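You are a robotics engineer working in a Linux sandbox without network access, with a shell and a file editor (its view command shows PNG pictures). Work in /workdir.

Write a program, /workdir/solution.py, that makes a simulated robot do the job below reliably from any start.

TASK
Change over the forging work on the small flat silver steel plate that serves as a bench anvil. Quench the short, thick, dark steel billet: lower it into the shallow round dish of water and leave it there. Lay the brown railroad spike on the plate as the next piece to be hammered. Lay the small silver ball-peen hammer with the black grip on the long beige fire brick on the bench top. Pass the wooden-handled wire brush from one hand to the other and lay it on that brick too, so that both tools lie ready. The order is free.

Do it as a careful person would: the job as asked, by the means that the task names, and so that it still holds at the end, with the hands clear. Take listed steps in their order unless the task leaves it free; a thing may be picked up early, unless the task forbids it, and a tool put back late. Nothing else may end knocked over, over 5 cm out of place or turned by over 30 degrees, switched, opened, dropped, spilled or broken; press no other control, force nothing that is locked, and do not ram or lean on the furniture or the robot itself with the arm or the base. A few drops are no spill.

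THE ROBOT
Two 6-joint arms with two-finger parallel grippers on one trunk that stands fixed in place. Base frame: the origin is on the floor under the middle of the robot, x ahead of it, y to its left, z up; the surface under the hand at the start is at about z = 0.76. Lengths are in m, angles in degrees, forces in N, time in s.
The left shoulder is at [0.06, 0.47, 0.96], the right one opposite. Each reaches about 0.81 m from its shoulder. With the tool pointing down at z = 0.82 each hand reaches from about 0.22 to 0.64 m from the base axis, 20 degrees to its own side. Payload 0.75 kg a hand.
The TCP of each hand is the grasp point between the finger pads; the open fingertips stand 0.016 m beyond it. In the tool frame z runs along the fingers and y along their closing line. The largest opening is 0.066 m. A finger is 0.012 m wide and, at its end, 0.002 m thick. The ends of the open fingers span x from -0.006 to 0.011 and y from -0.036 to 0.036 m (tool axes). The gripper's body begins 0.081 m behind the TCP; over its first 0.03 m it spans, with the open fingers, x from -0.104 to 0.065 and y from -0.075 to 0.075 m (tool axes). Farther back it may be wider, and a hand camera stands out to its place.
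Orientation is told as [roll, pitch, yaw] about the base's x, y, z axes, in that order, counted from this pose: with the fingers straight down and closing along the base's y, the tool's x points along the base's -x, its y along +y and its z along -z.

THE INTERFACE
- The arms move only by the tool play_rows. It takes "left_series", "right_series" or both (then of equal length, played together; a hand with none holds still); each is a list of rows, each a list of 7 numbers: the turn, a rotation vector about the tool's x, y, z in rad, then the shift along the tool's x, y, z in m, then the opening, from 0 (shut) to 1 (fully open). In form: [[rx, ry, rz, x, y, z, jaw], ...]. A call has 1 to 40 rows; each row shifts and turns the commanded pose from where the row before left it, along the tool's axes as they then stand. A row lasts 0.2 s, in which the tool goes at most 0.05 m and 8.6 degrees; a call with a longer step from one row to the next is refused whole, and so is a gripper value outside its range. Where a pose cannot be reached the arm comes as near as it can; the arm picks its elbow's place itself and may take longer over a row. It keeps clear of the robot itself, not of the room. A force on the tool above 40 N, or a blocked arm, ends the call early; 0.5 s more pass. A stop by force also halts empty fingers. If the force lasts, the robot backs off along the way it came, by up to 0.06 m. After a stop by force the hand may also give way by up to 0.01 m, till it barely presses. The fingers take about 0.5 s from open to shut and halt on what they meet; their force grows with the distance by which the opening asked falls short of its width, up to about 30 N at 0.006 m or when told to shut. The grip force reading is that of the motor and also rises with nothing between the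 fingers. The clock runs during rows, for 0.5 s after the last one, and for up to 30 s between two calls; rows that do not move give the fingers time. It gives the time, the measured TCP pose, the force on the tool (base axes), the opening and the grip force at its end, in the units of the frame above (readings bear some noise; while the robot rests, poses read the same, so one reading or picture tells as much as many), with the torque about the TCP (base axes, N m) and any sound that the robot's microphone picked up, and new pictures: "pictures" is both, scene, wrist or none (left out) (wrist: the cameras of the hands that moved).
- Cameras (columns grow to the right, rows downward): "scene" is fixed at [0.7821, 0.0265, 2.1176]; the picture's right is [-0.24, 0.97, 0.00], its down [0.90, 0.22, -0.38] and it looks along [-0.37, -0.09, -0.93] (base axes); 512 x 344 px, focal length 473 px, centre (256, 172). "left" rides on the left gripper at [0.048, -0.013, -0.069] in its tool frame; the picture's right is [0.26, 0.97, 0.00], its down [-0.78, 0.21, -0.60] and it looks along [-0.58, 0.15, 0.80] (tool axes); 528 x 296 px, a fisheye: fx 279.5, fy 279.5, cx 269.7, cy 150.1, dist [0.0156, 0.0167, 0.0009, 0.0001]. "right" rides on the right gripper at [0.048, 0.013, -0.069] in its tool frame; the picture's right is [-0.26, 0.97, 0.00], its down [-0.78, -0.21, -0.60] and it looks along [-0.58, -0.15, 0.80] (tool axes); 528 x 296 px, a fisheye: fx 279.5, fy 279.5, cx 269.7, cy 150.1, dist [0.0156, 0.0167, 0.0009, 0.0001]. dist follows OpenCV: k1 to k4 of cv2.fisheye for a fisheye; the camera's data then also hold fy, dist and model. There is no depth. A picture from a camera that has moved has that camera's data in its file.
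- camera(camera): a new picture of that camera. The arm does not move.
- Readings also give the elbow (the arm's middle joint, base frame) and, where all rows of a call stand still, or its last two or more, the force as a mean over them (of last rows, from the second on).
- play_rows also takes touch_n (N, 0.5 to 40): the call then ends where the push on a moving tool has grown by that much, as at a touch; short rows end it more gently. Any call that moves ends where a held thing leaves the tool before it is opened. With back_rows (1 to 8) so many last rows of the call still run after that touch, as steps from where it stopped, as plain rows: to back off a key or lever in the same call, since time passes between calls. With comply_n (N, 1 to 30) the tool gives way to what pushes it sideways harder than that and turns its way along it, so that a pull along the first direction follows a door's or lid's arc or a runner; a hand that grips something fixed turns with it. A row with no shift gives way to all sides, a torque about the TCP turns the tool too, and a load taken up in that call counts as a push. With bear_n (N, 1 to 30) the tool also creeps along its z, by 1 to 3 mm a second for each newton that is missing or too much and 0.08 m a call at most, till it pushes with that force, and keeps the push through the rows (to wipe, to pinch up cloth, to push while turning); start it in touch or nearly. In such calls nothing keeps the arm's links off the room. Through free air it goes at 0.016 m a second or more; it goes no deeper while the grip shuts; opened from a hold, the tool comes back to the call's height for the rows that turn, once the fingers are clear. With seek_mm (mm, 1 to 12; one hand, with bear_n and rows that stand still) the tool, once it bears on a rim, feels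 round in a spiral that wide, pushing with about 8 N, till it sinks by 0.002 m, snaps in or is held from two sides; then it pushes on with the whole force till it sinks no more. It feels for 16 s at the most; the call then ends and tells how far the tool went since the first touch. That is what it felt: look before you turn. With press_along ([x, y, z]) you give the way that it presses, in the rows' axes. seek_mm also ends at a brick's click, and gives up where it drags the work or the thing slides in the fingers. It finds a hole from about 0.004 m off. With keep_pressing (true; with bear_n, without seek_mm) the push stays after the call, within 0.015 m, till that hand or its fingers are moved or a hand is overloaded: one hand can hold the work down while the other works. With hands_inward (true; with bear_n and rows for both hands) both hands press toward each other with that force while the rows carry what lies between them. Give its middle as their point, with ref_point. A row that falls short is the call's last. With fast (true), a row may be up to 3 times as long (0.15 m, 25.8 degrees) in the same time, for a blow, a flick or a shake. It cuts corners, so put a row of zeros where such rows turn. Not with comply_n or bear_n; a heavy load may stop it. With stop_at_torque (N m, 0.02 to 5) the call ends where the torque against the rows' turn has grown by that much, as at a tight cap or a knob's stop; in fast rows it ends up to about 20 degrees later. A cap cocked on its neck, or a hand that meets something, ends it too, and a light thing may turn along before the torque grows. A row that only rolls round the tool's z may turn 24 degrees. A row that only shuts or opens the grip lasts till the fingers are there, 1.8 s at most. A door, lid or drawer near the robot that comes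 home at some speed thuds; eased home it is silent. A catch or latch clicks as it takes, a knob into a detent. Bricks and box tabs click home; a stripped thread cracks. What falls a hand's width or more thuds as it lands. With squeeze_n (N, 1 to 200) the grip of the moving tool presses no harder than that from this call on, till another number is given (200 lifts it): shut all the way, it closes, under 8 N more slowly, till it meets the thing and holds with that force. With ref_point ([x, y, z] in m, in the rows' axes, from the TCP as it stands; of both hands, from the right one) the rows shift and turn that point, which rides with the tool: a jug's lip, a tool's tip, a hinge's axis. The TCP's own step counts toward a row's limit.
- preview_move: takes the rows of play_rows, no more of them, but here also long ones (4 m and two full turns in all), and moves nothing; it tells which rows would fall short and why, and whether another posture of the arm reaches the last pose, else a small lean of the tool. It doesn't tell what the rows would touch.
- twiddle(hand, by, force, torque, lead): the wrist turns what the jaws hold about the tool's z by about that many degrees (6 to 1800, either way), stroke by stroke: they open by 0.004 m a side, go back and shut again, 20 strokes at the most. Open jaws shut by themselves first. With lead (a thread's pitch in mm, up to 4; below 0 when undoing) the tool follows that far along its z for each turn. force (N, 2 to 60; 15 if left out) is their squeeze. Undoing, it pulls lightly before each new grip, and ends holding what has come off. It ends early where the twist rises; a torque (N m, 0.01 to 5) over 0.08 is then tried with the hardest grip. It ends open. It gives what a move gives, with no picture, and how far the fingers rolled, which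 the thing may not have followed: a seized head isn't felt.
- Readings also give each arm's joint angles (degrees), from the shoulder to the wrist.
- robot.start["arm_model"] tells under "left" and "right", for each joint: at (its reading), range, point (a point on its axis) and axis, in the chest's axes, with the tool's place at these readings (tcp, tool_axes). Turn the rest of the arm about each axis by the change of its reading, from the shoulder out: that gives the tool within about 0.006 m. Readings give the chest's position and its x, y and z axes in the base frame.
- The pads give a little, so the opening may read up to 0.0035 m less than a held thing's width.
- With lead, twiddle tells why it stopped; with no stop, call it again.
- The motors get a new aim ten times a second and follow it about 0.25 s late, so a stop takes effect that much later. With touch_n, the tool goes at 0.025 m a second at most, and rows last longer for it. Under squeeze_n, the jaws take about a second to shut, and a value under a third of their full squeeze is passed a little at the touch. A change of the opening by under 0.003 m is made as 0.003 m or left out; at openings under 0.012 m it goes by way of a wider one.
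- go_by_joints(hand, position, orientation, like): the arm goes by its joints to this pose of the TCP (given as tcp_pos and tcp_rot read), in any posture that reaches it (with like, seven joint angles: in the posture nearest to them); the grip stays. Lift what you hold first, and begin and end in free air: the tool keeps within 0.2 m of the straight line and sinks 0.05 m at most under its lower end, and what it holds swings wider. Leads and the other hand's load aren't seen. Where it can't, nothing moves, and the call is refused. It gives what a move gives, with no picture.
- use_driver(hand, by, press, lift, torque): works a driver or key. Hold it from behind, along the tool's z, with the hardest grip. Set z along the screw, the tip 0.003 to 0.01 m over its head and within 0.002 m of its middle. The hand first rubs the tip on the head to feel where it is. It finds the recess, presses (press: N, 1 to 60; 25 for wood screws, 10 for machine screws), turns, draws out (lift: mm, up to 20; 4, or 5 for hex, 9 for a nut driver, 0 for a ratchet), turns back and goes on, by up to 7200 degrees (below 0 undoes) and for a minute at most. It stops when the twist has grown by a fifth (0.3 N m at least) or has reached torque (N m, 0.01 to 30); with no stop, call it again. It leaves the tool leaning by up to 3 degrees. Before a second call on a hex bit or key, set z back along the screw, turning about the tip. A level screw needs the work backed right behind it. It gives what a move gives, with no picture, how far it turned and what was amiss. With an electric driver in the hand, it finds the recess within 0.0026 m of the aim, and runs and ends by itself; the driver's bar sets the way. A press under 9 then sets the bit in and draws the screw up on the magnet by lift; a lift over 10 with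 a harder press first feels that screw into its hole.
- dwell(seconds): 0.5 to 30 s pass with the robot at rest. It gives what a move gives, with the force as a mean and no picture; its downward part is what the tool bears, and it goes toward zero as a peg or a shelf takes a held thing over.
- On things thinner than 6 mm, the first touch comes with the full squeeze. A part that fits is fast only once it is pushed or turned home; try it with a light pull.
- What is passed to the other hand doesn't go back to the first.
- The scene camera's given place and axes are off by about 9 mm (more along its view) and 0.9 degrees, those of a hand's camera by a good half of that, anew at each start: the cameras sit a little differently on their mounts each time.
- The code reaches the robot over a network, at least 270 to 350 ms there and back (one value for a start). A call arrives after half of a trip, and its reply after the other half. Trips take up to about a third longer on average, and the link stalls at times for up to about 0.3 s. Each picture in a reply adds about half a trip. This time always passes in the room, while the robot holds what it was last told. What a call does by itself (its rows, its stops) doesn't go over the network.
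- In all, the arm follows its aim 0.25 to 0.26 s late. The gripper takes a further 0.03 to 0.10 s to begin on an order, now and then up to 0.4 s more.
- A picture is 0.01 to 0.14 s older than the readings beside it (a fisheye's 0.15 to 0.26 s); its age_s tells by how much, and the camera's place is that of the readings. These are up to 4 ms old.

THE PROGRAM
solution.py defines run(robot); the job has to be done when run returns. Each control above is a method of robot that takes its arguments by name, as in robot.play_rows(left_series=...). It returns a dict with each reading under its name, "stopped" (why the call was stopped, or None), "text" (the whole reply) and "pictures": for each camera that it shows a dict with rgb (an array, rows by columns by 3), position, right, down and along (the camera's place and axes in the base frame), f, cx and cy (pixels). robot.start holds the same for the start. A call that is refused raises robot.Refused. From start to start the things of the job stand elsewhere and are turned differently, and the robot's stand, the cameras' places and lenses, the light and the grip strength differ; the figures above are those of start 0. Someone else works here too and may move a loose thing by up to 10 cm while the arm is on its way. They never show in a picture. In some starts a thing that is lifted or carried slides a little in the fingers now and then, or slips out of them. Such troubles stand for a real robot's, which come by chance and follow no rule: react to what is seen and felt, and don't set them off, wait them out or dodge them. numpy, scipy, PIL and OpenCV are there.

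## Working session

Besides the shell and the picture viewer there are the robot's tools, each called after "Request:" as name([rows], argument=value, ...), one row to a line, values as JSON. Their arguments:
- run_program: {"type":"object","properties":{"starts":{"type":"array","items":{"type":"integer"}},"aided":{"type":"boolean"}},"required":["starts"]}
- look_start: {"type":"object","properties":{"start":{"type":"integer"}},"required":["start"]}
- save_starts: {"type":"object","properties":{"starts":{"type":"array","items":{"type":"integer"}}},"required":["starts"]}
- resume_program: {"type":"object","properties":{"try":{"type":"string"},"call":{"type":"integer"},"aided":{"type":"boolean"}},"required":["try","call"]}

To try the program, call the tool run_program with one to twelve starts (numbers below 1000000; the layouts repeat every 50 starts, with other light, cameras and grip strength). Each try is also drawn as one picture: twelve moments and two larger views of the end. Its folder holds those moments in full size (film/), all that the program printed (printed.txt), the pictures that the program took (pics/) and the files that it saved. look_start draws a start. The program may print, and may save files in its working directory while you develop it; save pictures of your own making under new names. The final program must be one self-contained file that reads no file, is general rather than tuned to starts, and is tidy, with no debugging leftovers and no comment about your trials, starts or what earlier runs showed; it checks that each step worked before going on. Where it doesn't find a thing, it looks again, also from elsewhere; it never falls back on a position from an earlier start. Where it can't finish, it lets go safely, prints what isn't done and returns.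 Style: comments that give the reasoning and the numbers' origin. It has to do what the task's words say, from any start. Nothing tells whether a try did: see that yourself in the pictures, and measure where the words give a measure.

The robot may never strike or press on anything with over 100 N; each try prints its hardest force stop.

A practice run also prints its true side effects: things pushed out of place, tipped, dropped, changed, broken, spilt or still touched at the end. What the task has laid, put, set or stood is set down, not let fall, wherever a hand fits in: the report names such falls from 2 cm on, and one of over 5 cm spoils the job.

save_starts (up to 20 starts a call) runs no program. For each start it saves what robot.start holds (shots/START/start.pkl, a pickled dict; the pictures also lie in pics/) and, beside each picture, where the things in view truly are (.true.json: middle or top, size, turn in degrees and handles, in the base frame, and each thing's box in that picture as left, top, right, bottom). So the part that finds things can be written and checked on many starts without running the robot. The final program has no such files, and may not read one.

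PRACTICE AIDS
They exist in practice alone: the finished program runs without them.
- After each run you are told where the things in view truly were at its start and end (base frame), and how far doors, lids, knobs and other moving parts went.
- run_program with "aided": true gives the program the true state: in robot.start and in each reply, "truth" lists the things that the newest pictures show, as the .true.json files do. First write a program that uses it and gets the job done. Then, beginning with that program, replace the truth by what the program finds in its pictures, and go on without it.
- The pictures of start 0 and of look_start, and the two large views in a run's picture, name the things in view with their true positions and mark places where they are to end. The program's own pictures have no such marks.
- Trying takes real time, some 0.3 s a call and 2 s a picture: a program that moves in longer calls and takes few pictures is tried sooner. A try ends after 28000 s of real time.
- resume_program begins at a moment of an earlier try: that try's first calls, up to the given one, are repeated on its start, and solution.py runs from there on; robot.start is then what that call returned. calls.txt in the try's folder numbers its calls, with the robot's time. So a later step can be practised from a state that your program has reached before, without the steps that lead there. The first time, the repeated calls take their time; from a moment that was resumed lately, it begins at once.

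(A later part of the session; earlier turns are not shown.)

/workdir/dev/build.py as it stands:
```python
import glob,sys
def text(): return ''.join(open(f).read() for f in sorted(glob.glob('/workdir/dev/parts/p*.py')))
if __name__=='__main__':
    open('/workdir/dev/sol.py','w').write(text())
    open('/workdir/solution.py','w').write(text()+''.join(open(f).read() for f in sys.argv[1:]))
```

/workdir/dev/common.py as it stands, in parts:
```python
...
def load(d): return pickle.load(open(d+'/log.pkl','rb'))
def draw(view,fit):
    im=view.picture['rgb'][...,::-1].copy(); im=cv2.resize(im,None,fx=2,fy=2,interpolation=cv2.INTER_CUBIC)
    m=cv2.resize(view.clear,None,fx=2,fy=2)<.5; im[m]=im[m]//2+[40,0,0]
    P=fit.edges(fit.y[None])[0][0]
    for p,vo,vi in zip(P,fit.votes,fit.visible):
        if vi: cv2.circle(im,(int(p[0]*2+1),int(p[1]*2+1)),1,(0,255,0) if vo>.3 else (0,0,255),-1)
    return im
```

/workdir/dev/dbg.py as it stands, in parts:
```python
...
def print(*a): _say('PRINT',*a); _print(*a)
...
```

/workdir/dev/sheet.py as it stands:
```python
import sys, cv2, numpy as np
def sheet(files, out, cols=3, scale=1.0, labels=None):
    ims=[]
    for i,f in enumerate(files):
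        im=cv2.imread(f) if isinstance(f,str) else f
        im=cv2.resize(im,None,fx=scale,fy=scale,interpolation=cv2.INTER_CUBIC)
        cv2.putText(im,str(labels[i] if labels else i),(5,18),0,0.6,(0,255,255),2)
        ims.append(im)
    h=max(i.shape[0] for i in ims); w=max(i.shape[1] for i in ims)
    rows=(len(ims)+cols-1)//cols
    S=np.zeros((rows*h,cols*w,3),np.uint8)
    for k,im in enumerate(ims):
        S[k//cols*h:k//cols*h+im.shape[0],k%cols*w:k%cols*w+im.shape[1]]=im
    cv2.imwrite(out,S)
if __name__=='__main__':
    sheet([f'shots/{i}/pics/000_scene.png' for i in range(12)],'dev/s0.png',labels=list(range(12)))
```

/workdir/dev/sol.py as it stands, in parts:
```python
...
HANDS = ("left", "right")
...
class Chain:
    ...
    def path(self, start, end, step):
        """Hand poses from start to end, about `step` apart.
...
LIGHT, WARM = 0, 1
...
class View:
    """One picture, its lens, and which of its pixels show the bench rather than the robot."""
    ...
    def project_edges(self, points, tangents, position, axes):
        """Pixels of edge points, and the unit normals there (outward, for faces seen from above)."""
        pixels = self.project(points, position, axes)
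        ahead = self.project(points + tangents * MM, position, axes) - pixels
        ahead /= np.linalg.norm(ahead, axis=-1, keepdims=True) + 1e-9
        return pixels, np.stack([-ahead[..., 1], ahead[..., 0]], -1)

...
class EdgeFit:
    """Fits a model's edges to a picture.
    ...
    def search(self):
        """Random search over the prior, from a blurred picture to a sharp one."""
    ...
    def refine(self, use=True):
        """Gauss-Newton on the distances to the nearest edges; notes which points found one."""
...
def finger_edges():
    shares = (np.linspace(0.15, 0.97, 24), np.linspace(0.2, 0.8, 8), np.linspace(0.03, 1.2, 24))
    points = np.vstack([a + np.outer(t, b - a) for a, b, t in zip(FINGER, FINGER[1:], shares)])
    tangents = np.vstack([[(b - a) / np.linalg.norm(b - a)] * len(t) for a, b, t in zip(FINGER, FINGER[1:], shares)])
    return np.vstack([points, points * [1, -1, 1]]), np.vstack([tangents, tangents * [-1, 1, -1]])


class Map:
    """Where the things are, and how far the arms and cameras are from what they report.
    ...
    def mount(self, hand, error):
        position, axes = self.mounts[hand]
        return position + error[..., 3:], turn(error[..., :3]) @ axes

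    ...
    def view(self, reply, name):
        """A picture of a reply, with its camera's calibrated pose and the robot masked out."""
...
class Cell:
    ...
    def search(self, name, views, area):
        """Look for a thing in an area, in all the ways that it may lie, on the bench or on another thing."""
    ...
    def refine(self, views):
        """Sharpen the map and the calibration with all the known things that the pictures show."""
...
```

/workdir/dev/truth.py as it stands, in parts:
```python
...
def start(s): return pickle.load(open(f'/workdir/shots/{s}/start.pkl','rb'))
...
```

```bash
cd /workdir/dev && cat truth.py; cat > t_mount.py <<'E'
from common import *
def mfit(m,reply,hand):
    view,(points,tangents)=View(reply["pictures"][hand]),finger_edges()
    view.channels[LIGHT]*=-1; slot=m.slots[hand,"mount"]
    fit=EdgeFit(view,lambda ys:view.project_edges(points,tangents,*m.mount(hand,m.x[slot]+ys)),np.full(len(points),LIGHT),np.ones(len(points)),m.cov[slot,slot].copy())
    fit.search(); fit.refine(); return view,fit
if __name__=='__main__':
  ims=[];lab=[]
  for s in map(int,sys.argv[1:]):
    S=start(s); m=Map(S); line=f'{s:3d}'
    for h in HANDS:
        v,fit=mfit(m,S,h); line+=f' | {h[0]} {fit.votes.sum()/fit.visible.sum():.2f} rot {np.degrees(fit.y[:3])} sh {fit.y[3:]*1000} f {S["pictures"][h]["f"]:.0f} c {S["pictures"][h]["cx"]:.0f},{S["pictures"][h]["cy"]:.0f} nom {m.mounts[h][0]*1000}'
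        if len(sys.argv)<5: ims.append(draw(v,fit)); lab.append(f'{s}{h}')
    print(line)
  if ims: sheet(ims,'s.png',cols=2,scale=.75,labels=lab)
E
python3 t_mount.py $(seq 0 49) 95 145 195 245 295 | cut -c1-220; python3 t_mount.py 45 44
```

```text
import json, pickle, numpy as np, glob, os
def truth(s):
    T={}
    for c in ('scene','left','right'):
        for t in json.load(open(f'/workdir/shots/{s}/pics/000_{c}.true.json'))['things']:
            T.setdefault(t['name'],t)
    return T
def start(s): return pickle.load(open(f'/workdir/shots/{s}/start.pkl','rb'))
if __name__=='__main__':
    names=set()
    for s in range(40): names|=set(truth(s))
    print(names)
    for n in ['steel billet','steel plate','flux dish','railroad spike','ball-peen hammer','large fire brick','wire brush']:
        print(n)
        for s in range(40):
            t=truth(s).get(n)
            if t is None: print(s,None); continue
            print(s,t['centre'],t['size'] if s<6 else '',t['yaw'],t['tilt'],t['foot_top_z'],t.get('handles','')) if n in('wire brush',) or s<14 else None
  0 | l 0.85 rot [ 0.2  0.  -0.7] sh [-1.4  1.8 -1.6] f 280 c 270,150 nom [ 46.1 -13.  -70. ] | r 0.81 rot [ 0.1 -0.1  0.2] sh [-5.  -3.6  3.1] f 280 c 270,150 nom [ 47.5  12.5 -68.8]
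  1 | l 0.88 rot [-0.3 -0.3 -0.2] sh [ -2.6  -2.  -11.2] f 280 c 270,150 nom [ 50.1 -11.6 -68. ] | r 0.83 rot [ 0.4 -0.4  0.5] sh [-2.8  0.2 -2.5] f 280 c 270,150 nom [ 47.9  13.2 -68.6]
  2 | l 0.80 rot [-0.4  0.1  0.5] sh [ 2.6 -5.5  2.6] f 280 c 270,150 nom [ 49.4 -13.1 -70.3] | r 0.84 rot [ 0.4 -0.  -0.4] sh [ 0.5 -6.5 -5.4] f 280 c 270,150 nom [ 48.3  12.6 -68.4]
  3 | l 0.85 rot [-0.5 -0.1  0.2] sh [-2.  -0.7  6.9] f 280 c 270,150 nom [ 50.1 -13.  -69.8] | r 0.80 rot [ 0.  -0.3  0.5] sh [-3.8 -2.   1.7] f 280 c 270,150 nom [ 48.1  12.4 -68.5]
  4 | l 0.85 rot [-0.3 -0.2  0. ] sh [-5.3  5.5  2.8] f 280 c 270,150 nom [ 46.1 -11.8 -70.1] | r 0.83 rot [-0.4 -0.1  0.4] sh [ 2.8  0.7 -0. ] f 280 c 270,150 nom [ 47.2  12.9 -68.4]
  5 | l 0.76 rot [-0.2  0.2  0.1] sh [1.6 2.7 7.9] f 280 c 270,150 nom [ 48.2 -11.1 -69.8] | r 0.86 rot [ 0.3 -0.4  0. ] sh [-6.6  2.1  3.5] f 280 c 270,150 nom [ 48.   13.  -68.7]
  6 | l 0.78 rot [-0.3 -0.3 -0.1] sh [2.1 1.3 5.5] f 280 c 270,150 nom [ 46.9 -11.  -70.2] | r 0.81 rot [ 0.1 -0.3  0.1] sh [ 1.1 -4.9  1.3] f 280 c 270,150 nom [ 47.7  13.2 -68.3]
  7 | l 0.78 rot [-0.3 -0.1 -0.4] sh [ 3.5 -1.1  1. ] f 280 c 270,150 nom [ 49.2 -12.4 -70. ] | r 0.88 rot [ 0.3 -0.3  0.1] sh [ 3.9  6.8 -2.6] f 280 c 270,150 nom [ 48.3  12.7 -68.7]
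  8 | l 0.88 rot [-0.2 -0.3 -0. ] sh [ 5.2 -6.4 -3.2] f 280 c 270,150 nom [ 46.2 -13.5 -69.6] | r 0.83 rot [-0.1  0.1  0.2] sh [-1.8 -1.6  2.3] f 280 c 270,150 nom [ 47.5  12.5 -68.4]
  9 | l 0.82 rot [-0.1 -0.5 -0. ] sh [-6.7 -4.3  9.7] f 280 c 270,150 nom [ 49.4 -12.4 -69.8] | r 0.83 rot [-0.3 -0.1  0.5] sh [-6.1 -2.5  3.9] f 280 c 270,150 nom [ 48.4  12.9 -68.5]
 10 | l 0.86 rot [-0.2 -0.  -0.2] sh [ 5.4 -3.1 -4.4] f 280 c 270,150 nom [ 49.9 -12.  -70.3] | r 0.83 rot [-0.1 -0.3  0.2] sh [ 1.6 -3.4 -1.6] f 280 c 270,150 nom [ 48.2  12.8 -68.4]
 11 | l 0.78 rot [ 0.2  0.1 -0.4] sh [6.1 6.1 6.5] f 280 c 270,150 nom [ 46.8 -11.1 -70.6] | r 0.82 rot [ 0.1 -0.4  0.4] sh [ 7.3 -3.3 -0.8] f 280 c 270,150 nom [ 47.5  12.9 -68.4]
 12 | l 0.85 rot [-0.3 -0.6 -0.2] sh [ 4.7  4.2 -8.3] f 280 c 270,150 nom [ 48.8 -11.5 -70.1] | r 0.80 rot [ 0.  -0.6  0.3] sh [-6.9  2.9  1. ] f 280 c 270,150 nom [ 48.1  12.8 -68.9]
 13 | l 0.82 rot [ 0.2 -0.3 -0.5] sh [4.  0.3 0.2] f 280 c 270,150 nom [ 49.7 -12.5 -70. ] | r 0.82 rot [ 0.2 -0.4  0.4] sh [-1.9 -1.   2.5] f 280 c 270,150 nom [ 48.4  12.9 -68.2]
 14 | l 0.83 rot [ 0.2 -0.1 -0.7] sh [-3.6  2.9  8.6] f 280 c 270,150 nom [ 46.6 -13.9 -69.9] | r 0.82 rot [ 0.3 -0.   0.5] sh [-1.3  2.1  0.5] f 280 c 270,150 nom [ 47.3  12.3 -68.5]
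 15 | l 0.88 rot [ 0.1 -0.4 -0.6] sh [-2.3  6.1  3.7] f 280 c 270,150 nom [ 48.4 -14.3 -70.2] | r 0.77 rot [ 0.2 -0.  -0. ] sh [-1.6  3.2 -4.5] f 280 c 270,150 nom [ 47.6  12.3 -68.5]
 16 | l 0.83 rot [-0.3  0.1 -0.1] sh [-5.   0.9  4.4] f 280 c 270,150 nom [ 50.3 -12.8 -70.2] | r 0.82 rot [ 0.3 -0.3 -0.3] sh [-9.  -1.1  6.6] f 280 c 270,150 nom [ 48.2  12.6 -68.1]
 17 | l 0.82 rot [-0.3 -0.3 -0.1] sh [-0.5  0.7 -4.1] f 280 c 270,150 nom [ 49.9 -13.  -70.4] | r 0.84 rot [ 0.2 -0.3  0.1] sh [ 2.2  2.7 -4.1] f 280 c 270,150 nom [ 48.4  12.9 -68.2]
 18 | l 0.78 rot [-0.1 -0.2 -0.4] sh [-3.  -4.7  3.7] f 280 c 270,150 nom [ 47.5 -10.7 -70. ] | r 0.78 rot [-0.2 -0.7  0.5] sh [-0.2 -5.8  3.7] f 280 c 270,150 nom [ 47.7  13.2 -68.5]
 19 | l 0.77 rot [ 0.1 -0.2 -0.8] sh [-1.  -0.   2.4] f 280 c 270,150 nom [ 47.9 -14.3 -69.8] | r 0.85 rot [ 0.1 -0.2 -0.3] sh [ 2.6  2.8 -0.7] f 280 c 270,150 nom [ 47.6  12.1 -68.6]
 20 | l 0.81 rot [-0.1  0.2  0. ] sh [-0.2 -4.1 -4.7] f 280 c 270,150 nom [ 46.4 -11.3 -70.2] | r 0.84 rot [0.  0.2 0.1] sh [-2.7 -2.8  6.6] f 280 c 270,150 nom [ 47.7  13.  -68.4]
 21 | l 0.86 rot [-0.2  0.1 -0.2] sh [ 3.5  3.4 -3.9] f 280 c 270,150 nom [ 45.9 -12.4 -69.9] | r 0.85 rot [-0.  -0.2 -0.2] sh [ 5.8  5.1 -2.5] f 280 c 270,150 nom [ 47.4  12.8 -68.6]
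 22 | l 0.87 rot [-0.5  0.   0.1] sh [ 6.8 -3.3 -3.1] f 280 c 270,150 nom [ 49.7 -13.1 -69.9] | r 0.84 rot [ 0.1 -0.8  0.4] sh [-4.1  7.1  2.1] f 280 c 270,150 nom [ 48.2  12.5 -68.9]
 23 | l 0.81 rot [-0.3 -0.2  0.1] sh [ 2.1  6.4 -2.2] f 280 c 270,150 nom [ 47.3 -10.6 -70.3] | r 0.82 rot [ 0.5 -0.2  0.3] sh [-0.6 -2.2 -0.6] f 280 c 270,150 nom [ 48.   13.2 -68.3]
 24 | l 0.78 rot [-0.5 -0.2 -0.1] sh [ 9.5 -0.4 -2.9] f 280 c 270,150 nom [ 48.6 -14.  -69.9] | r 0.82 rot [ 0.1 -0.3  0.3] sh [-1.  -1.8 -3.7] f 280 c 270,150 nom [ 47.7  12.1 -68.7]
 25 | l 0.84 rot [-0.  -0.2 -0.5] sh [10.1  1.8 -2.3] f 280 c 270,150 nom [ 46.7 -13.7 -69.8] | r 0.82 rot [ 0.3 -0.  -0. ] sh [ 3.8 -1.1 -4.6] f 280 c 270,150 nom [ 47.5  12.5 -68.5]
 26 | l 0.85 rot [-0.2  0.2 -0.6] sh [-1.1  6.1  9.6] f 280 c 270,150 nom [ 48.5 -14.9 -70.3] | r 0.84 rot [-0.2 -0.   0.3] sh [-6.6  1.3 12.4] f 280 c 270,150 nom [ 47.9  12.  -68.5]
 27 | l 0.80 rot [-0.2 -0.  -0.2] sh [ 1.4 -4.1  1. ] f 280 c 270,150 nom [ 48.9 -11.  -70.3] | r 0.83 rot [ 0.  -0.4 -0.1] sh [-1.5 -1.3  9. ] f 280 c 270,150 nom [ 48.1  12.9 -68.7]
 28 | l 0.77 rot [-0.2 -0.2 -0.4] sh [ 1.2  4.8 -1.3] f 280 c 270,150 nom [ 49.7 -13.4 -70.3] | r 0.83 rot [-0.1 -0.9  0.1] sh [  3.1   3.3 -10.2] f 280 c 270,150 nom [ 48.5  12.1 -68.1]
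 29 | l 0.80 rot [-0.3 -0.1 -0.7] sh [2.3 1.4 2.8] f 280 c 270,150 nom [ 46.2 -13.  -70.1] | r 0.88 rot [0.1 0.  0.1] sh [-1.2  4.9 -6. ] f 280 c 270,150 nom [ 47.2  12.5 -68.2]
 30 | l 0.82 rot [0.  0.1 0.1] sh [6.3 1.1 5.2] f 280 c 270,150 nom [ 45.9 -12.4 -70. ] | r 0.88 rot [ 0.2 -0.1  0.3] sh [ 1.9 -0.9 -5.5] f 280 c 270,150 nom [ 47.4  12.7 -68.5]
 31 | l 0.83 rot [-0.2 -0.3  0. ] sh [ 2.5 -3.   4.9] f 280 c 270,150 nom [ 48.1 -10.7 -70.2] | r 0.88 rot [ 0.1 -0.2  0.2] sh [ 2.7  4.1 -6.5] f 280 c 270,150 nom [ 48.   13.1 -68.4]
 32 | l 0.81 rot [-0.2  0.  -0.3] sh [-4.5 -1.  -4. ] f 280 c 270,150 nom [ 49.3 -14.1 -70.3] | r 0.79 rot [ 0.  -0.4  0.1] sh [  5.7   0.8 -11.1] f 280 c 270,150 nom [ 48.6  12.3 -68.2]
 33 | l 0.86 rot [-0.6  0.1 -0. ] sh [ 2.3 -0.2 -8.7] f 280 c 270,150 nom [ 46.5 -14.5 -70.5] | r 0.80 rot [-0.2 -0.4 -0.2] sh [-2.4 -5.8 -1. ] f 280 c 270,150 nom [ 47.6  12.3 -68.3]
 34 | l 0.86 rot [-0.3 -0.2 -0.4] sh [-0.1  5.9 -6.2] f 280 c 270,150 nom [ 47.2 -14.5 -70.1] | r 0.84 rot [ 0.3 -0.3 -0. ] sh [-2.7  2.9  3.2] f 280 c 270,150 nom [ 47.8  12.4 -68.6]
 35 | l 0.81 rot [-0.2 -0.5  0.2] sh [-2.4  5.   9.3] f 280 c 270,150 nom [ 46.2 -11.2 -70.1] | r 0.83 rot [ 0.4  0.2 -0.3] sh [-2.2 -2.7 -7.9] f 280 c 270,150 nom [ 48.2  13.2 -67.9]
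 36 | l 0.84 rot [-0.2 -0.4 -0.5] sh [ 2.2  2.1 -2.2] f 280 c 270,150 nom [ 46.5 -14.4 -70.5] | r 0.83 rot [ 0.1  0.  -0.2] sh [ 3.3  4.6 -4. ] f 280 c 270,150 nom [ 47.3  12.4 -68.4]
 37 | l 0.74 rot [ 0.3 -0.3 -0.3] sh [-2.9 -1.6  8.8] f 280 c 270,150 nom [ 48.5 -14.1 -70.3] | r 0.83 rot [-0.3  0.   0.3] sh [ 6.9 -0.1 -2.6] f 280 c 270,150 nom [ 48.1  12.5 -68.2]
 38 | l 0.73 rot [-0.1 -0.  -0.3] sh [ 0.9 -2.9  4.7] f 280 c 270,150 nom [ 46.1 -13.2 -70. ] | r 0.79 rot [ 0.2 -0.3 -0.2] sh [-8.2  0.7 -0.5] f 280 c 270,150 nom [ 48.3  12.8 -67.9]
 39 | l 0.77 rot [-0.2 -0.2  0.2] sh [-2.2 -3.7 -2.9] f 280 c 270,150 nom [ 50.  -12.4 -70.1] | r 0.88 rot [-0.  -0.3  0.3] sh [ 2.2  3.4 -9.9] f 280 c 270,150 nom [ 48.3  12.8 -68.1]
 40 | l 0.83 rot [-0.5 -0.3 -0.2] sh [ 2.5 -1.6  6.9] f 280 c 270,150 nom [ 46.3 -11.6 -69.8] | r 0.84 rot [ 0.1 -0.2 -0.2] sh [-0.7  3.4  2.3] f 280 c 270,150 nom [ 47.7  13.  -68.4]
 41 | l 0.87 rot [-0.1 -0.3 -0.2] sh [ 3.1 -5.   1.2] f 280 c 270,150 nom [ 48.7 -11.6 -70. ] | r 0.87 rot [-0.1 -0.5 -0.2] sh [-1.5  1.  -2.2] f 280 c 270,150 nom [ 48.1  13.3 -68.6]
 42 | l 0.84 rot [-0.2 -0.1 -0.3] sh [ 7.5  1.5 -0.2] f 280 c 270,150 nom [ 48.8 -11.4 -69.8] | r 0.86 rot [ 0.2 -0.4  0.4] sh [ 1.3  3.4 -7. ] f 280 c 270,150 nom [ 47.8  12.9 -68.6]
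 43 | l 0.80 rot [-0.5 -0.1  0.1] sh [ 4.  -2.  -7.8] f 280 c 270,150 nom [ 45.9 -12.  -70. ] | r 0.79 rot [ 0.3 -0.3  0. ] sh [-1.5 -2.6  0.5] f 280 c 270,150 nom [ 47.4  12.9 -68.2]
 44 | l 0.82 rot [-0.3 -0.4  0.2] sh [-1.4  3.1  9.2] f 280 c 270,150 nom [ 48.7 -14.7 -70. ] | r 0.82 rot [-0.3 -0.5  0.3] sh [ 1.8  4.4 -2.7] f 280 c 270,150 nom [ 47.7  12.  -68. ]
 45 | l 0.81 rot [-0.3 -0.1 -0.6] sh [0.2 0.5 3.9] f 280 c 270,150 nom [ 46.1 -11.8 -70.1] | r 0.65 rot [-0.1 -0.3  1.1] sh [ 5.8 12.2 -8.3] f 280 c 270,150 nom [ 42.1  11.5 -61.4]
 46 | l 0.82 rot [-0.1 -0.3 -0.1] sh [-1.6  1.4  8.7] f 280 c 270,150 nom [ 47.8 -13.9 -70.2] | r 0.80 rot [-0.2 -0.4  0.3] sh [-5.6  3.6 -3.9] f 280 c 270,150 nom [ 47.9  12.3 -68.7]
 47 | l 0.85 rot [-0.2 -0.1 -0. ] sh [ 2.6 -3.9  0. ] f 280 c 270,150 nom [ 47.9 -10.6 -70.2] | r 0.86 rot [ 0.4 -0.3  0.4] sh [-0.2 -0.3  2.5] f 280 c 270,150 nom [ 47.7  13.2 -68.5]
 48 | l 0.76 rot [-0.2 -0.2 -0.2] sh [ 4.1 -5.5 -6.4] f 280 c 270,150 nom [ 48.5 -11.  -69.9] | r 0.86 rot [ 0.2 -0.2 -0.2] sh [-3.5  0.1 -4.3] f 280 c 270,150 nom [ 48.2  13.2 -68.7]
 49 | l 0.80 rot [ 0.1  0.  -0.1] sh [-0.7 -3.3  4.1] f 280 c 270,150 nom [ 45.4 -12.4 -70.1] | r 0.80 rot [0.1 0.  0.1] sh [ 4.1  2.  -4.2] f 280 c 270,150 nom [ 47.3  12.7 -68.2]
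 95 | l 0.85 rot [-0.3 -0.2 -0.2] sh [ 3.5 -0.4 -6.6] f 280 c 270,150 nom [ 49.5 -12.3 -69.9] | r 0.85 rot [0.1 0.1 0.1] sh [-1.  -2.9 -0.9] f 280 c 270,150 nom [ 48.2  12.6 -68.3]
145 | l 0.82 rot [-0.6 -0.5  0.4] sh [-2.2  7.5  2.2] f 280 c 270,150 nom [ 49.6 -13.7 -70. ] | r 0.86 rot [ 0.  -0.4  0.1] sh [-2.7  3.4 -3.2] f 280 c 270,150 nom [ 47.9  12.3 -68.3]
195 | l 0.84 rot [-0.3 -0.  -0.4] sh [ 1.2 -2.2 -1.5] f 280 c 270,150 nom [ 49.5 -12.  -70.1] | r 0.85 rot [ 0.4 -0.3 -0.1] sh [-1.8  3.1  4.5] f 280 c 270,150 nom [ 48.1  13.  -68.3]
245 | l 0.82 rot [-0.3  0.  -0.2] sh [ 5.5 -0.9  6.2] f 280 c 270,150 nom [ 45.9 -12.9 -70.3] | r 0.87 rot [-0.  -0.1 -0.1] sh [-4.9 -1.9  1.8] f 280 c 270,150 nom [ 47.1  12.3 -68.3]
295 | l 0.83 rot [-0.1 -0.3 -0.6] sh [ 0.5  3.6 -0.5] f 280 c 270,150 nom [ 45.7 -12.3 -70. ] | r 0.90 rot [0.1 0.1 0.4] sh [ 4.2  3.1 -7.1] f 280 c 270,150 nom [ 47.3  12.9 -68.2]
 45 | l 0.81 rot [-0.3 -0.1 -0.6] sh [0.2 0.5 3.9] f 280 c 270,150 nom [ 46.1 -11.8 -70.1] | r 0.65 rot [-0.1 -0.3  1.1] sh [ 5.8 12.2 -8.3] f 280 c 270,150 nom [ 42.1  11.5 -61.4]
 44 | l 0.82 rot [-0.3 -0.4  0.2] sh [-1.4  3.1  9.2] f 280 c 270,150 nom [ 48.7 -14.7 -70. ] | r 0.82 rot [-0.3 -0.5  0.3] sh [ 1.8  4.4 -2.7] f 280 c 270,150 nom [ 47.7  12.  -68. ]
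```

View /workdir/dev/s.png

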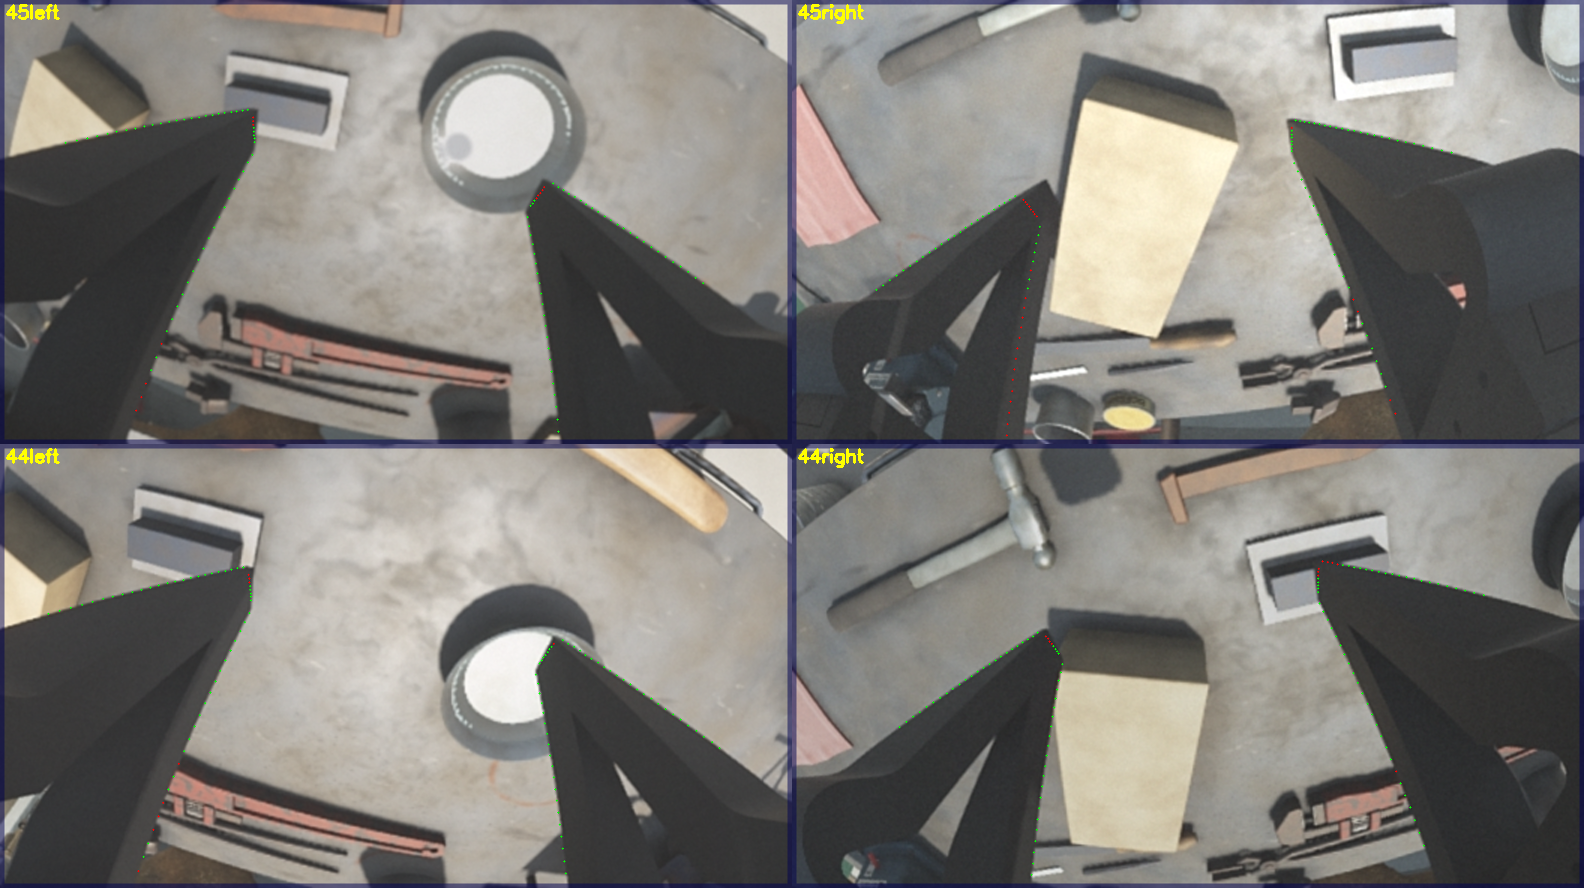

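```bash
cd /workdir/dev && cat > t_mount2.py <<'E'
from common import *
def mfit(m,reply,hand,k=1,y0=0):
    view,(points,tangents)=View(reply["pictures"][hand]),finger_edges()
    view.channels[LIGHT]*=-1; slot=m.slots[hand,"mount"]
    fit=EdgeFit(view,lambda ys:view.project_edges(points,tangents,*m.mount(hand,m.x[slot]+ys+y0)),np.full(len(points),LIGHT),np.ones(len(points)),m.cov[slot,slot]*np.outer(k,k))
    fit.search(); fit.refine(); return view,fit
if __name__=='__main__':
    S=start(45); m=Map(S); ims=[]
    for k in (1,2,3,[1,1,1,2,2,2],[1,1,1,3,3,3],5):
        v,fit=mfit(m,S,'right',np.ones(6)*k); print(k,f'{fit.votes.sum()/fit.visible.sum():.2f} rot {np.degrees(fit.y[:3])} sh {fit.y[3:]*1000} abs {(m.mounts["right"][0]+fit.y[3:])*1000}'); ims.append(draw(v,fit))
    sheet(ims[1:5],'s.png',cols=2,scale=.75)
    for s in (44,45,46): 
        m=Map(start(s)); print(s,np.round(m.mounts['right'][1].T,3).tolist(),start(s)['right_tcp_rot'])
    print(start(45)['text'][:1500])
E
python3 t_mount2.py
```

```text
1 0.65 rot [-0.1 -0.3  1.1] sh [ 5.8 12.2 -8.3] abs [ 48.   23.6 -69.6]
2 0.84 rot [0.5 0.1 0.2] sh [  9.8  11.  -19.4] abs [ 52.   22.5 -80.7]
3 0.85 rot [0.5 0.1 0.2] sh [  9.8  11.1 -19.4] abs [ 51.9  22.6 -80.8]
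[1, 1, 1, 2, 2, 2] 0.84 rot [0.3 0.  0.1] sh [  9.9  10.7 -19.4] abs [ 52.   22.2 -80.8]
[1, 1, 1, 3, 3, 3] 0.84 rot [0.3 0.  0.1] sh [  9.9  10.7 -19.4] abs [ 52.   22.2 -80.8]
5 0.84 rot [0.6 0.3 0.2] sh [  9.6  11.2 -19.6] abs [ 51.7  22.6 -80.9]
44 [[-0.256, 0.967, 0.001], [-0.777, -0.205, -0.596], [-0.576, -0.153, 0.803]] [-0.6, 0.3, 0.0]
45 [[-0.256, 0.967, -0.001], [-0.776, -0.206, -0.596], [-0.576, -0.152, 0.803]] [-0.5, 0.6, 0.0]
46 [[-0.256, 0.967, -0.002], [-0.776, -0.206, -0.597], [-0.577, -0.152, 0.802]] [-0.7, 0.3, 0.0]
t: 0.0
left_tcp_pos: [0.3448, 0.0807, 1.0397]
left_tcp_rot: [0.6, 0.5, -0.1]
left_wrist_force: [-1.3, 1.9, -1.1]
left_ft_torque: [-0.05, -0.06, 0.02]
left_grip_width: 0.066
left_grasp_force: 0.1
left_joint angles: [53.8, 26.6, 0.0, 56.2, 0.0, 98.1, 53.7]
left_elbow: [0.171, 0.3189, 1.202]
right_tcp_pos: [0.3736, -0.1881, 1.0103]
right_tcp_rot: [-0.5, 0.6, 0.0]
right_wrist_force: [0.8, -0.7, 0.1]
right_ft_torque: [0.01, 0.02, 0.03]
right_grip_width: 0.066
right_grasp_force: 0.1
right_joint angles: [42.0, 13.1, 0.0, 82.4, 0.0, 85.3, 41.9]
right_elbow: [0.154, -0.386, 1.239]
chest position: [-0.0001, -0.0001, 0.9599]
chest axes: [[1.0, 0.0, 0.0], [0.0, 1.0, 0.0], [0.0, 0.0, 1.0]]
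```

View /workdir/dev/s.png

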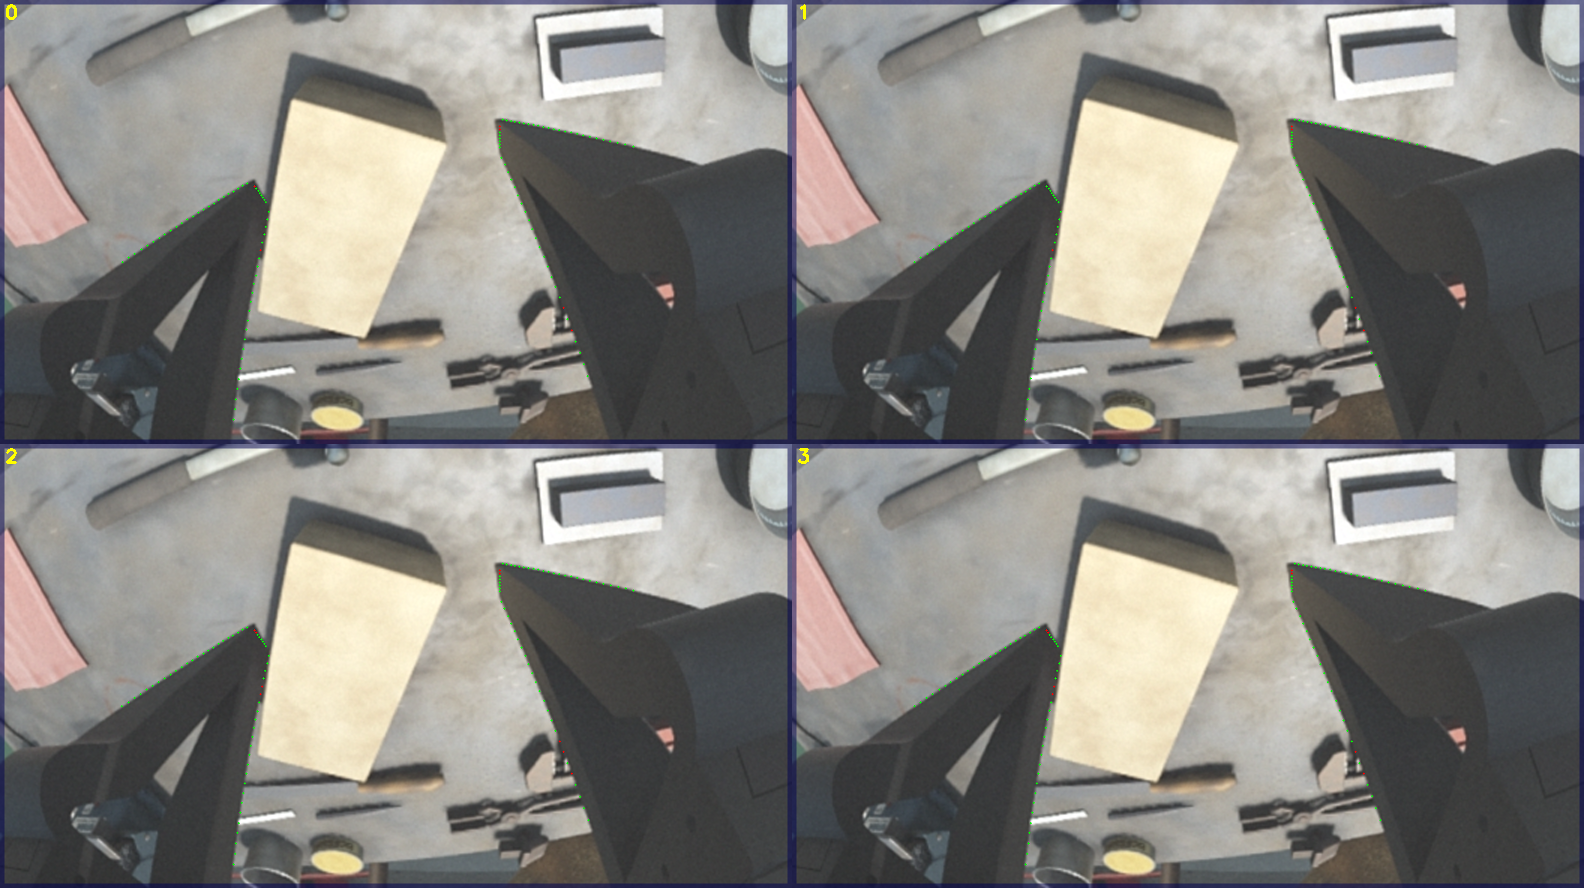

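Request:
save_starts(starts=[500,501,502,503,504,505,506,507,508,509,510,511,512,513,514,515,516,517,518,519])

```text
shots/500: start.pkl, pics/000_scene.true.json, pics/000_right.true.json, pics/000_left.true.json
shots/501: start.pkl, pics/000_scene.true.json, pics/000_right.true.json, pics/000_left.true.json
shots/502: start.pkl, pics/000_scene.true.json, pics/000_right.true.json, pics/000_left.true.json
shots/503: start.pkl, pics/000_scene.true.json, pics/000_right.true.json, pics/000_left.true.json
shots/504: start.pkl, pics/000_scene.true.json, pics/000_right.true.json, pics/000_left.true.json
shots/505: start.pkl, pics/000_scene.true.json, pics/000_right.true.json, pics/000_left.true.json
shots/506: start.pkl, pics/000_scene.true.json, pics/000_right.true.json, pics/000_left.true.json
shots/507: start.pkl, pics/000_scene.true.json, pics/000_right.true.json, pics/000_left.true.json
shots/508: start.pkl, pics/000_scene.true.json, pics/000_right.true.json, pics/000_left.true.json
shots/509: start.pkl, pics/000_scene.true.json, pics/000_right.true.json, pics/000_left.true.json
shots/510: start.pkl, pics/000_scene.true.json, pics/000_right.true.json, pics/000_left.true.json
shots/511: start.pkl, pics/000_scene.true.json, pics/000_right.true.json, pics/000_left.true.json
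shots/512: start.pkl, pics/000_scene.true.json, pics/000_right.true.json, pics/000_left.true.json
shots/513: start.pkl, pics/000_scene.true.json, pics/000_right.true.json, pics/000_left.true.json
shots/514: start.pkl, pics/000_scene.true.json, pics/000_right.true.json, pics/000_left.true.json
shots/515: start.pkl, pics/000_scene.true.json, pics/000_right.true.json, pics/000_left.true.json
shots/516: start.pkl, pics/000_scene.true.json, pics/000_right.true.json, pics/000_left.true.json
shots/517: start.pkl, pics/000_scene.true.json, pics/000_right.true.json, pics/000_left.true.json
shots/518: start.pkl, pics/000_scene.true.json, pics/000_right.true.json, pics/000_left.true.json
shots/519: start.pkl, pics/000_scene.true.json, pics/000_right.true.json, pics/000_left.true.json
```

Request:
save_starts(starts=[520,521,522,523,524,525,526,527,528,529,530,531,532,533,534,535,536,537,538,539])

```text
shots/520: start.pkl, pics/000_scene.true.json, pics/000_right.true.json, pics/000_left.true.json
shots/521: start.pkl, pics/000_scene.true.json, pics/000_right.true.json, pics/000_left.true.json
shots/522: start.pkl, pics/000_scene.true.json, pics/000_right.true.json, pics/000_left.true.json
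shots/523: start.pkl, pics/000_scene.true.json, pics/000_right.true.json, pics/000_left.true.json
shots/524: start.pkl, pics/000_scene.true.json, pics/000_right.true.json, pics/000_left.true.json
shots/525: start.pkl, pics/000_scene.true.json, pics/000_right.true.json, pics/000_left.true.json
shots/526: start.pkl, pics/000_scene.true.json, pics/000_right.true.json, pics/000_left.true.json
shots/527: start.pkl, pics/000_scene.true.json, pics/000_right.true.json, pics/000_left.true.json
shots/528: start.pkl, pics/000_scene.true.json, pics/000_right.true.json, pics/000_left.true.json
shots/529: start.pkl, pics/000_scene.true.json, pics/000_right.true.json, pics/000_left.true.json
shots/530: start.pkl, pics/000_scene.true.json, pics/000_right.true.json, pics/000_left.true.json
shots/531: start.pkl, pics/000_scene.true.json, pics/000_right.true.json, pics/000_left.true.json
shots/532: start.pkl, pics/000_scene.true.json, pics/000_right.true.json, pics/000_left.true.json
shots/533: start.pkl, pics/000_scene.true.json, pics/000_right.true.json, pics/000_left.true.json
shots/534: start.pkl, pics/000_scene.true.json, pics/000_right.true.json, pics/000_left.true.json
shots/535: start.pkl, pics/000_scene.true.json, pics/000_right.true.json, pics/000_left.true.json
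shots/536: start.pkl, pics/000_scene.true.json, pics/000_right.true.json, pics/000_left.true.json
shots/537: start.pkl, pics/000_scene.true.json, pics/000_right.true.json, pics/000_left.true.json
shots/538: start.pkl, pics/000_scene.true.json, pics/000_right.true.json, pics/000_left.true.json
shots/539: start.pkl, pics/000_scene.true.json, pics/000_right.true.json, pics/000_left.true.json
```

```bash
cd /workdir/dev && cat > t_mount3.py <<'E'
from t_mount2 import *
import os,re
starts={}
for d in glob.glob('../shots/*'): starts[int(d.split('/')[-1])]=lambda d=d: pickle.load(open(d+'/start.pkl','rb'))
for d in glob.glob('../runs/0[12]*'):
    s=int(re.search(r'start(\d+)',d)[1])
    if s not in starts and os.path.exists(d+'/log.pkl'): starts[s]=lambda d=d: load(d)[0][1]
R=[]
for s in sorted(starts):
    S=starts[s](); m=Map(S)
    if not os.path.exists(f'starts/{s}.pkl'): os.makedirs('starts',exist_ok=True); pickle.dump(S,open(f'starts/{s}.pkl','wb'))
    for h in HANDS:
        o=[]
        for k in (1,[1,1,1,2,2,2],[1.5,1.5,1.5,3,3,3]):
            v,fit=mfit(m,S,h,np.ones(6)*k); o.append((fit.votes.sum()/fit.visible.sum(),fit.y))
        R.append((s,h,m.mounts[h][0]*1000,o))
        d=max(np.abs(a[1][3:]-o[0][1][3:]).max() for a in o)*1000
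        if d>1.5 or min(a[0] for a in o)<.73 or np.abs(o[1][1][3:]).max()>.012 or abs(m.mounts[h][0][2]*1000+69.3)>2:
            print(s,h,'nom',m.mounts[h][0]*1000,*[f'| {a[0]:.2f} {a[1][3:]*1000}' for a in o],flush=True)
Y=np.array([r[3][1][1] for r in R]); print(len(R),'mean',np.degrees(Y[:,:3].mean(0)),Y[:,3:].mean(0)*1000,'sd',np.round(np.degrees(Y[:,:3].std(0)),2),Y[:,3:].std(0)*1000)
print(np.percentile(np.linalg.norm(Y[:,3:],axis=1)*1000,[50,90,95,99,100]))
E
time python3 t_mount3.py
```

```text
26 right nom [ 47.9  12.  -68.5] | 0.84 [-6.6  1.3 12.4] | 0.84 [-6.6  1.3 12.5] | 0.84 [-6.6  1.3 12.4]
38 left nom [ 46.1 -13.2 -70. ] | 0.73 [ 0.9 -2.9  4.7] | 0.73 [ 0.9 -2.9  4.6] | 0.73 [ 0.9 -3.1  4.8]
45 right nom [ 42.1  11.5 -61.4] | 0.65 [ 5.8 12.2 -8.3] | 0.84 [  9.9  10.7 -19.4] | 0.84 [  9.8  11.  -19.4]
82 right nom [ 48.3  12.9 -68.6] | 0.71 [-2.2  1.9  4.9] | 0.71 [-2.2  1.9  4.9] | 0.71 [-2.1  1.9  5. ]
112 left nom [ 49.6 -11.7 -70.1] | 0.69 [-8.6 -4.8  3.7] | 0.71 [-8.8 -5.1  4.1] | 0.71 [-9.  -5.4  4.4]
203 left nom [ 49.7 -13.5 -70. ] | 0.71 [-0.5  4.6  4.7] | 0.72 [-0.6  4.6  4.7] | 0.72 [-0.6  4.5  4.7]
503 left nom [ 49.3 -12.1 -70.2] | 0.70 [-3.4 -3.2  5.2] | 0.71 [-3.4 -3.3  5.2] | 0.70 [-3.4 -3.3  5.2]
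513 right nom [ 48.9  13.  -68.1] | 0.72 [-6.5 -7.3 -1.5] | 0.72 [-6.5 -7.4 -1.5] | 0.72 [-6.4 -7.3 -1.4]
516 right nom [ 45.3  12.4 -65.7] | 0.87 [  5.1   3.3 -18. ] | 0.88 [  5.1   3.2 -18.2] | 0.87 [  5.1   3.3 -18.1]
535 left nom [ 49.4 -13.5 -70. ] | 0.67 [-10.4   2.8   9.1] | 0.67 [-10.4   2.8   9.1] | 0.67 [-10.3   2.9   9.1]
312 mean [-0.  -0.2 -0. ] [ 0.5  0.3 -0.2] sd [0.3 0.2 0.3] [4.3 3.4 5.5]
[ 6.6 11.1 12.6 14.4 24.3]
real	1m18.363s
user	2m11.991s
sys	0m3.490s
```

```bash
cd /workdir/dev && cat > t_mount4.py <<'E'
from t_mount2 import *
rng=np.random.default_rng(1); K=([1,1,1,1,1,1],[1,1,1,2,2,2],[1,1,1,2.5,2.5,2.5],[1,1,1,3,3,3])
res={i:[] for i in range(len(K))}
for f in sorted(glob.glob('starts/*.pkl')):
    S=pickle.load(open(f,'rb')); m=Map(S)
    for h in HANDS:
        y=mfit(m,S,h,np.array(K[1]))[1].y
        d=rng.normal(size=3)*[1,1,1.5]; d*=rng.uniform(.012,.03)/np.linalg.norm(d)
        y0=np.r_[0,0,0,y[3:]-d]
        for i,k in enumerate(K):
            fit=mfit(m,S,h,np.array(k),y0)[1]; res[i].append((np.linalg.norm(d),np.linalg.norm(fit.y[3:]-d)))
for i,k in enumerate(K):
    r=np.array(res[i])*1000; print(k,[(lo,int((r[(r[:,0]>lo)&(r[:,0]<lo+6),1]>2).sum()),int(((r[:,0]>lo)&(r[:,0]<lo+6)).sum())) for lo in (12,18,24)])
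E
time python3 t_mount4.py
```

```text
[1, 1, 1, 1, 1, 1] [(12, 0, 98), (18, 24, 104), (24, 92, 110)]
[1, 1, 1, 2, 2, 2] [(12, 0, 98), (18, 0, 104), (24, 0, 110)]
[1, 1, 1, 2.5, 2.5, 2.5] [(12, 0, 98), (18, 0, 104), (24, 0, 110)]
[1, 1, 1, 3, 3, 3] [(12, 0, 98), (18, 0, 104), (24, 0, 110)]
real	2m8.096s
user	4m0.791s
sys	0m4.292s
```

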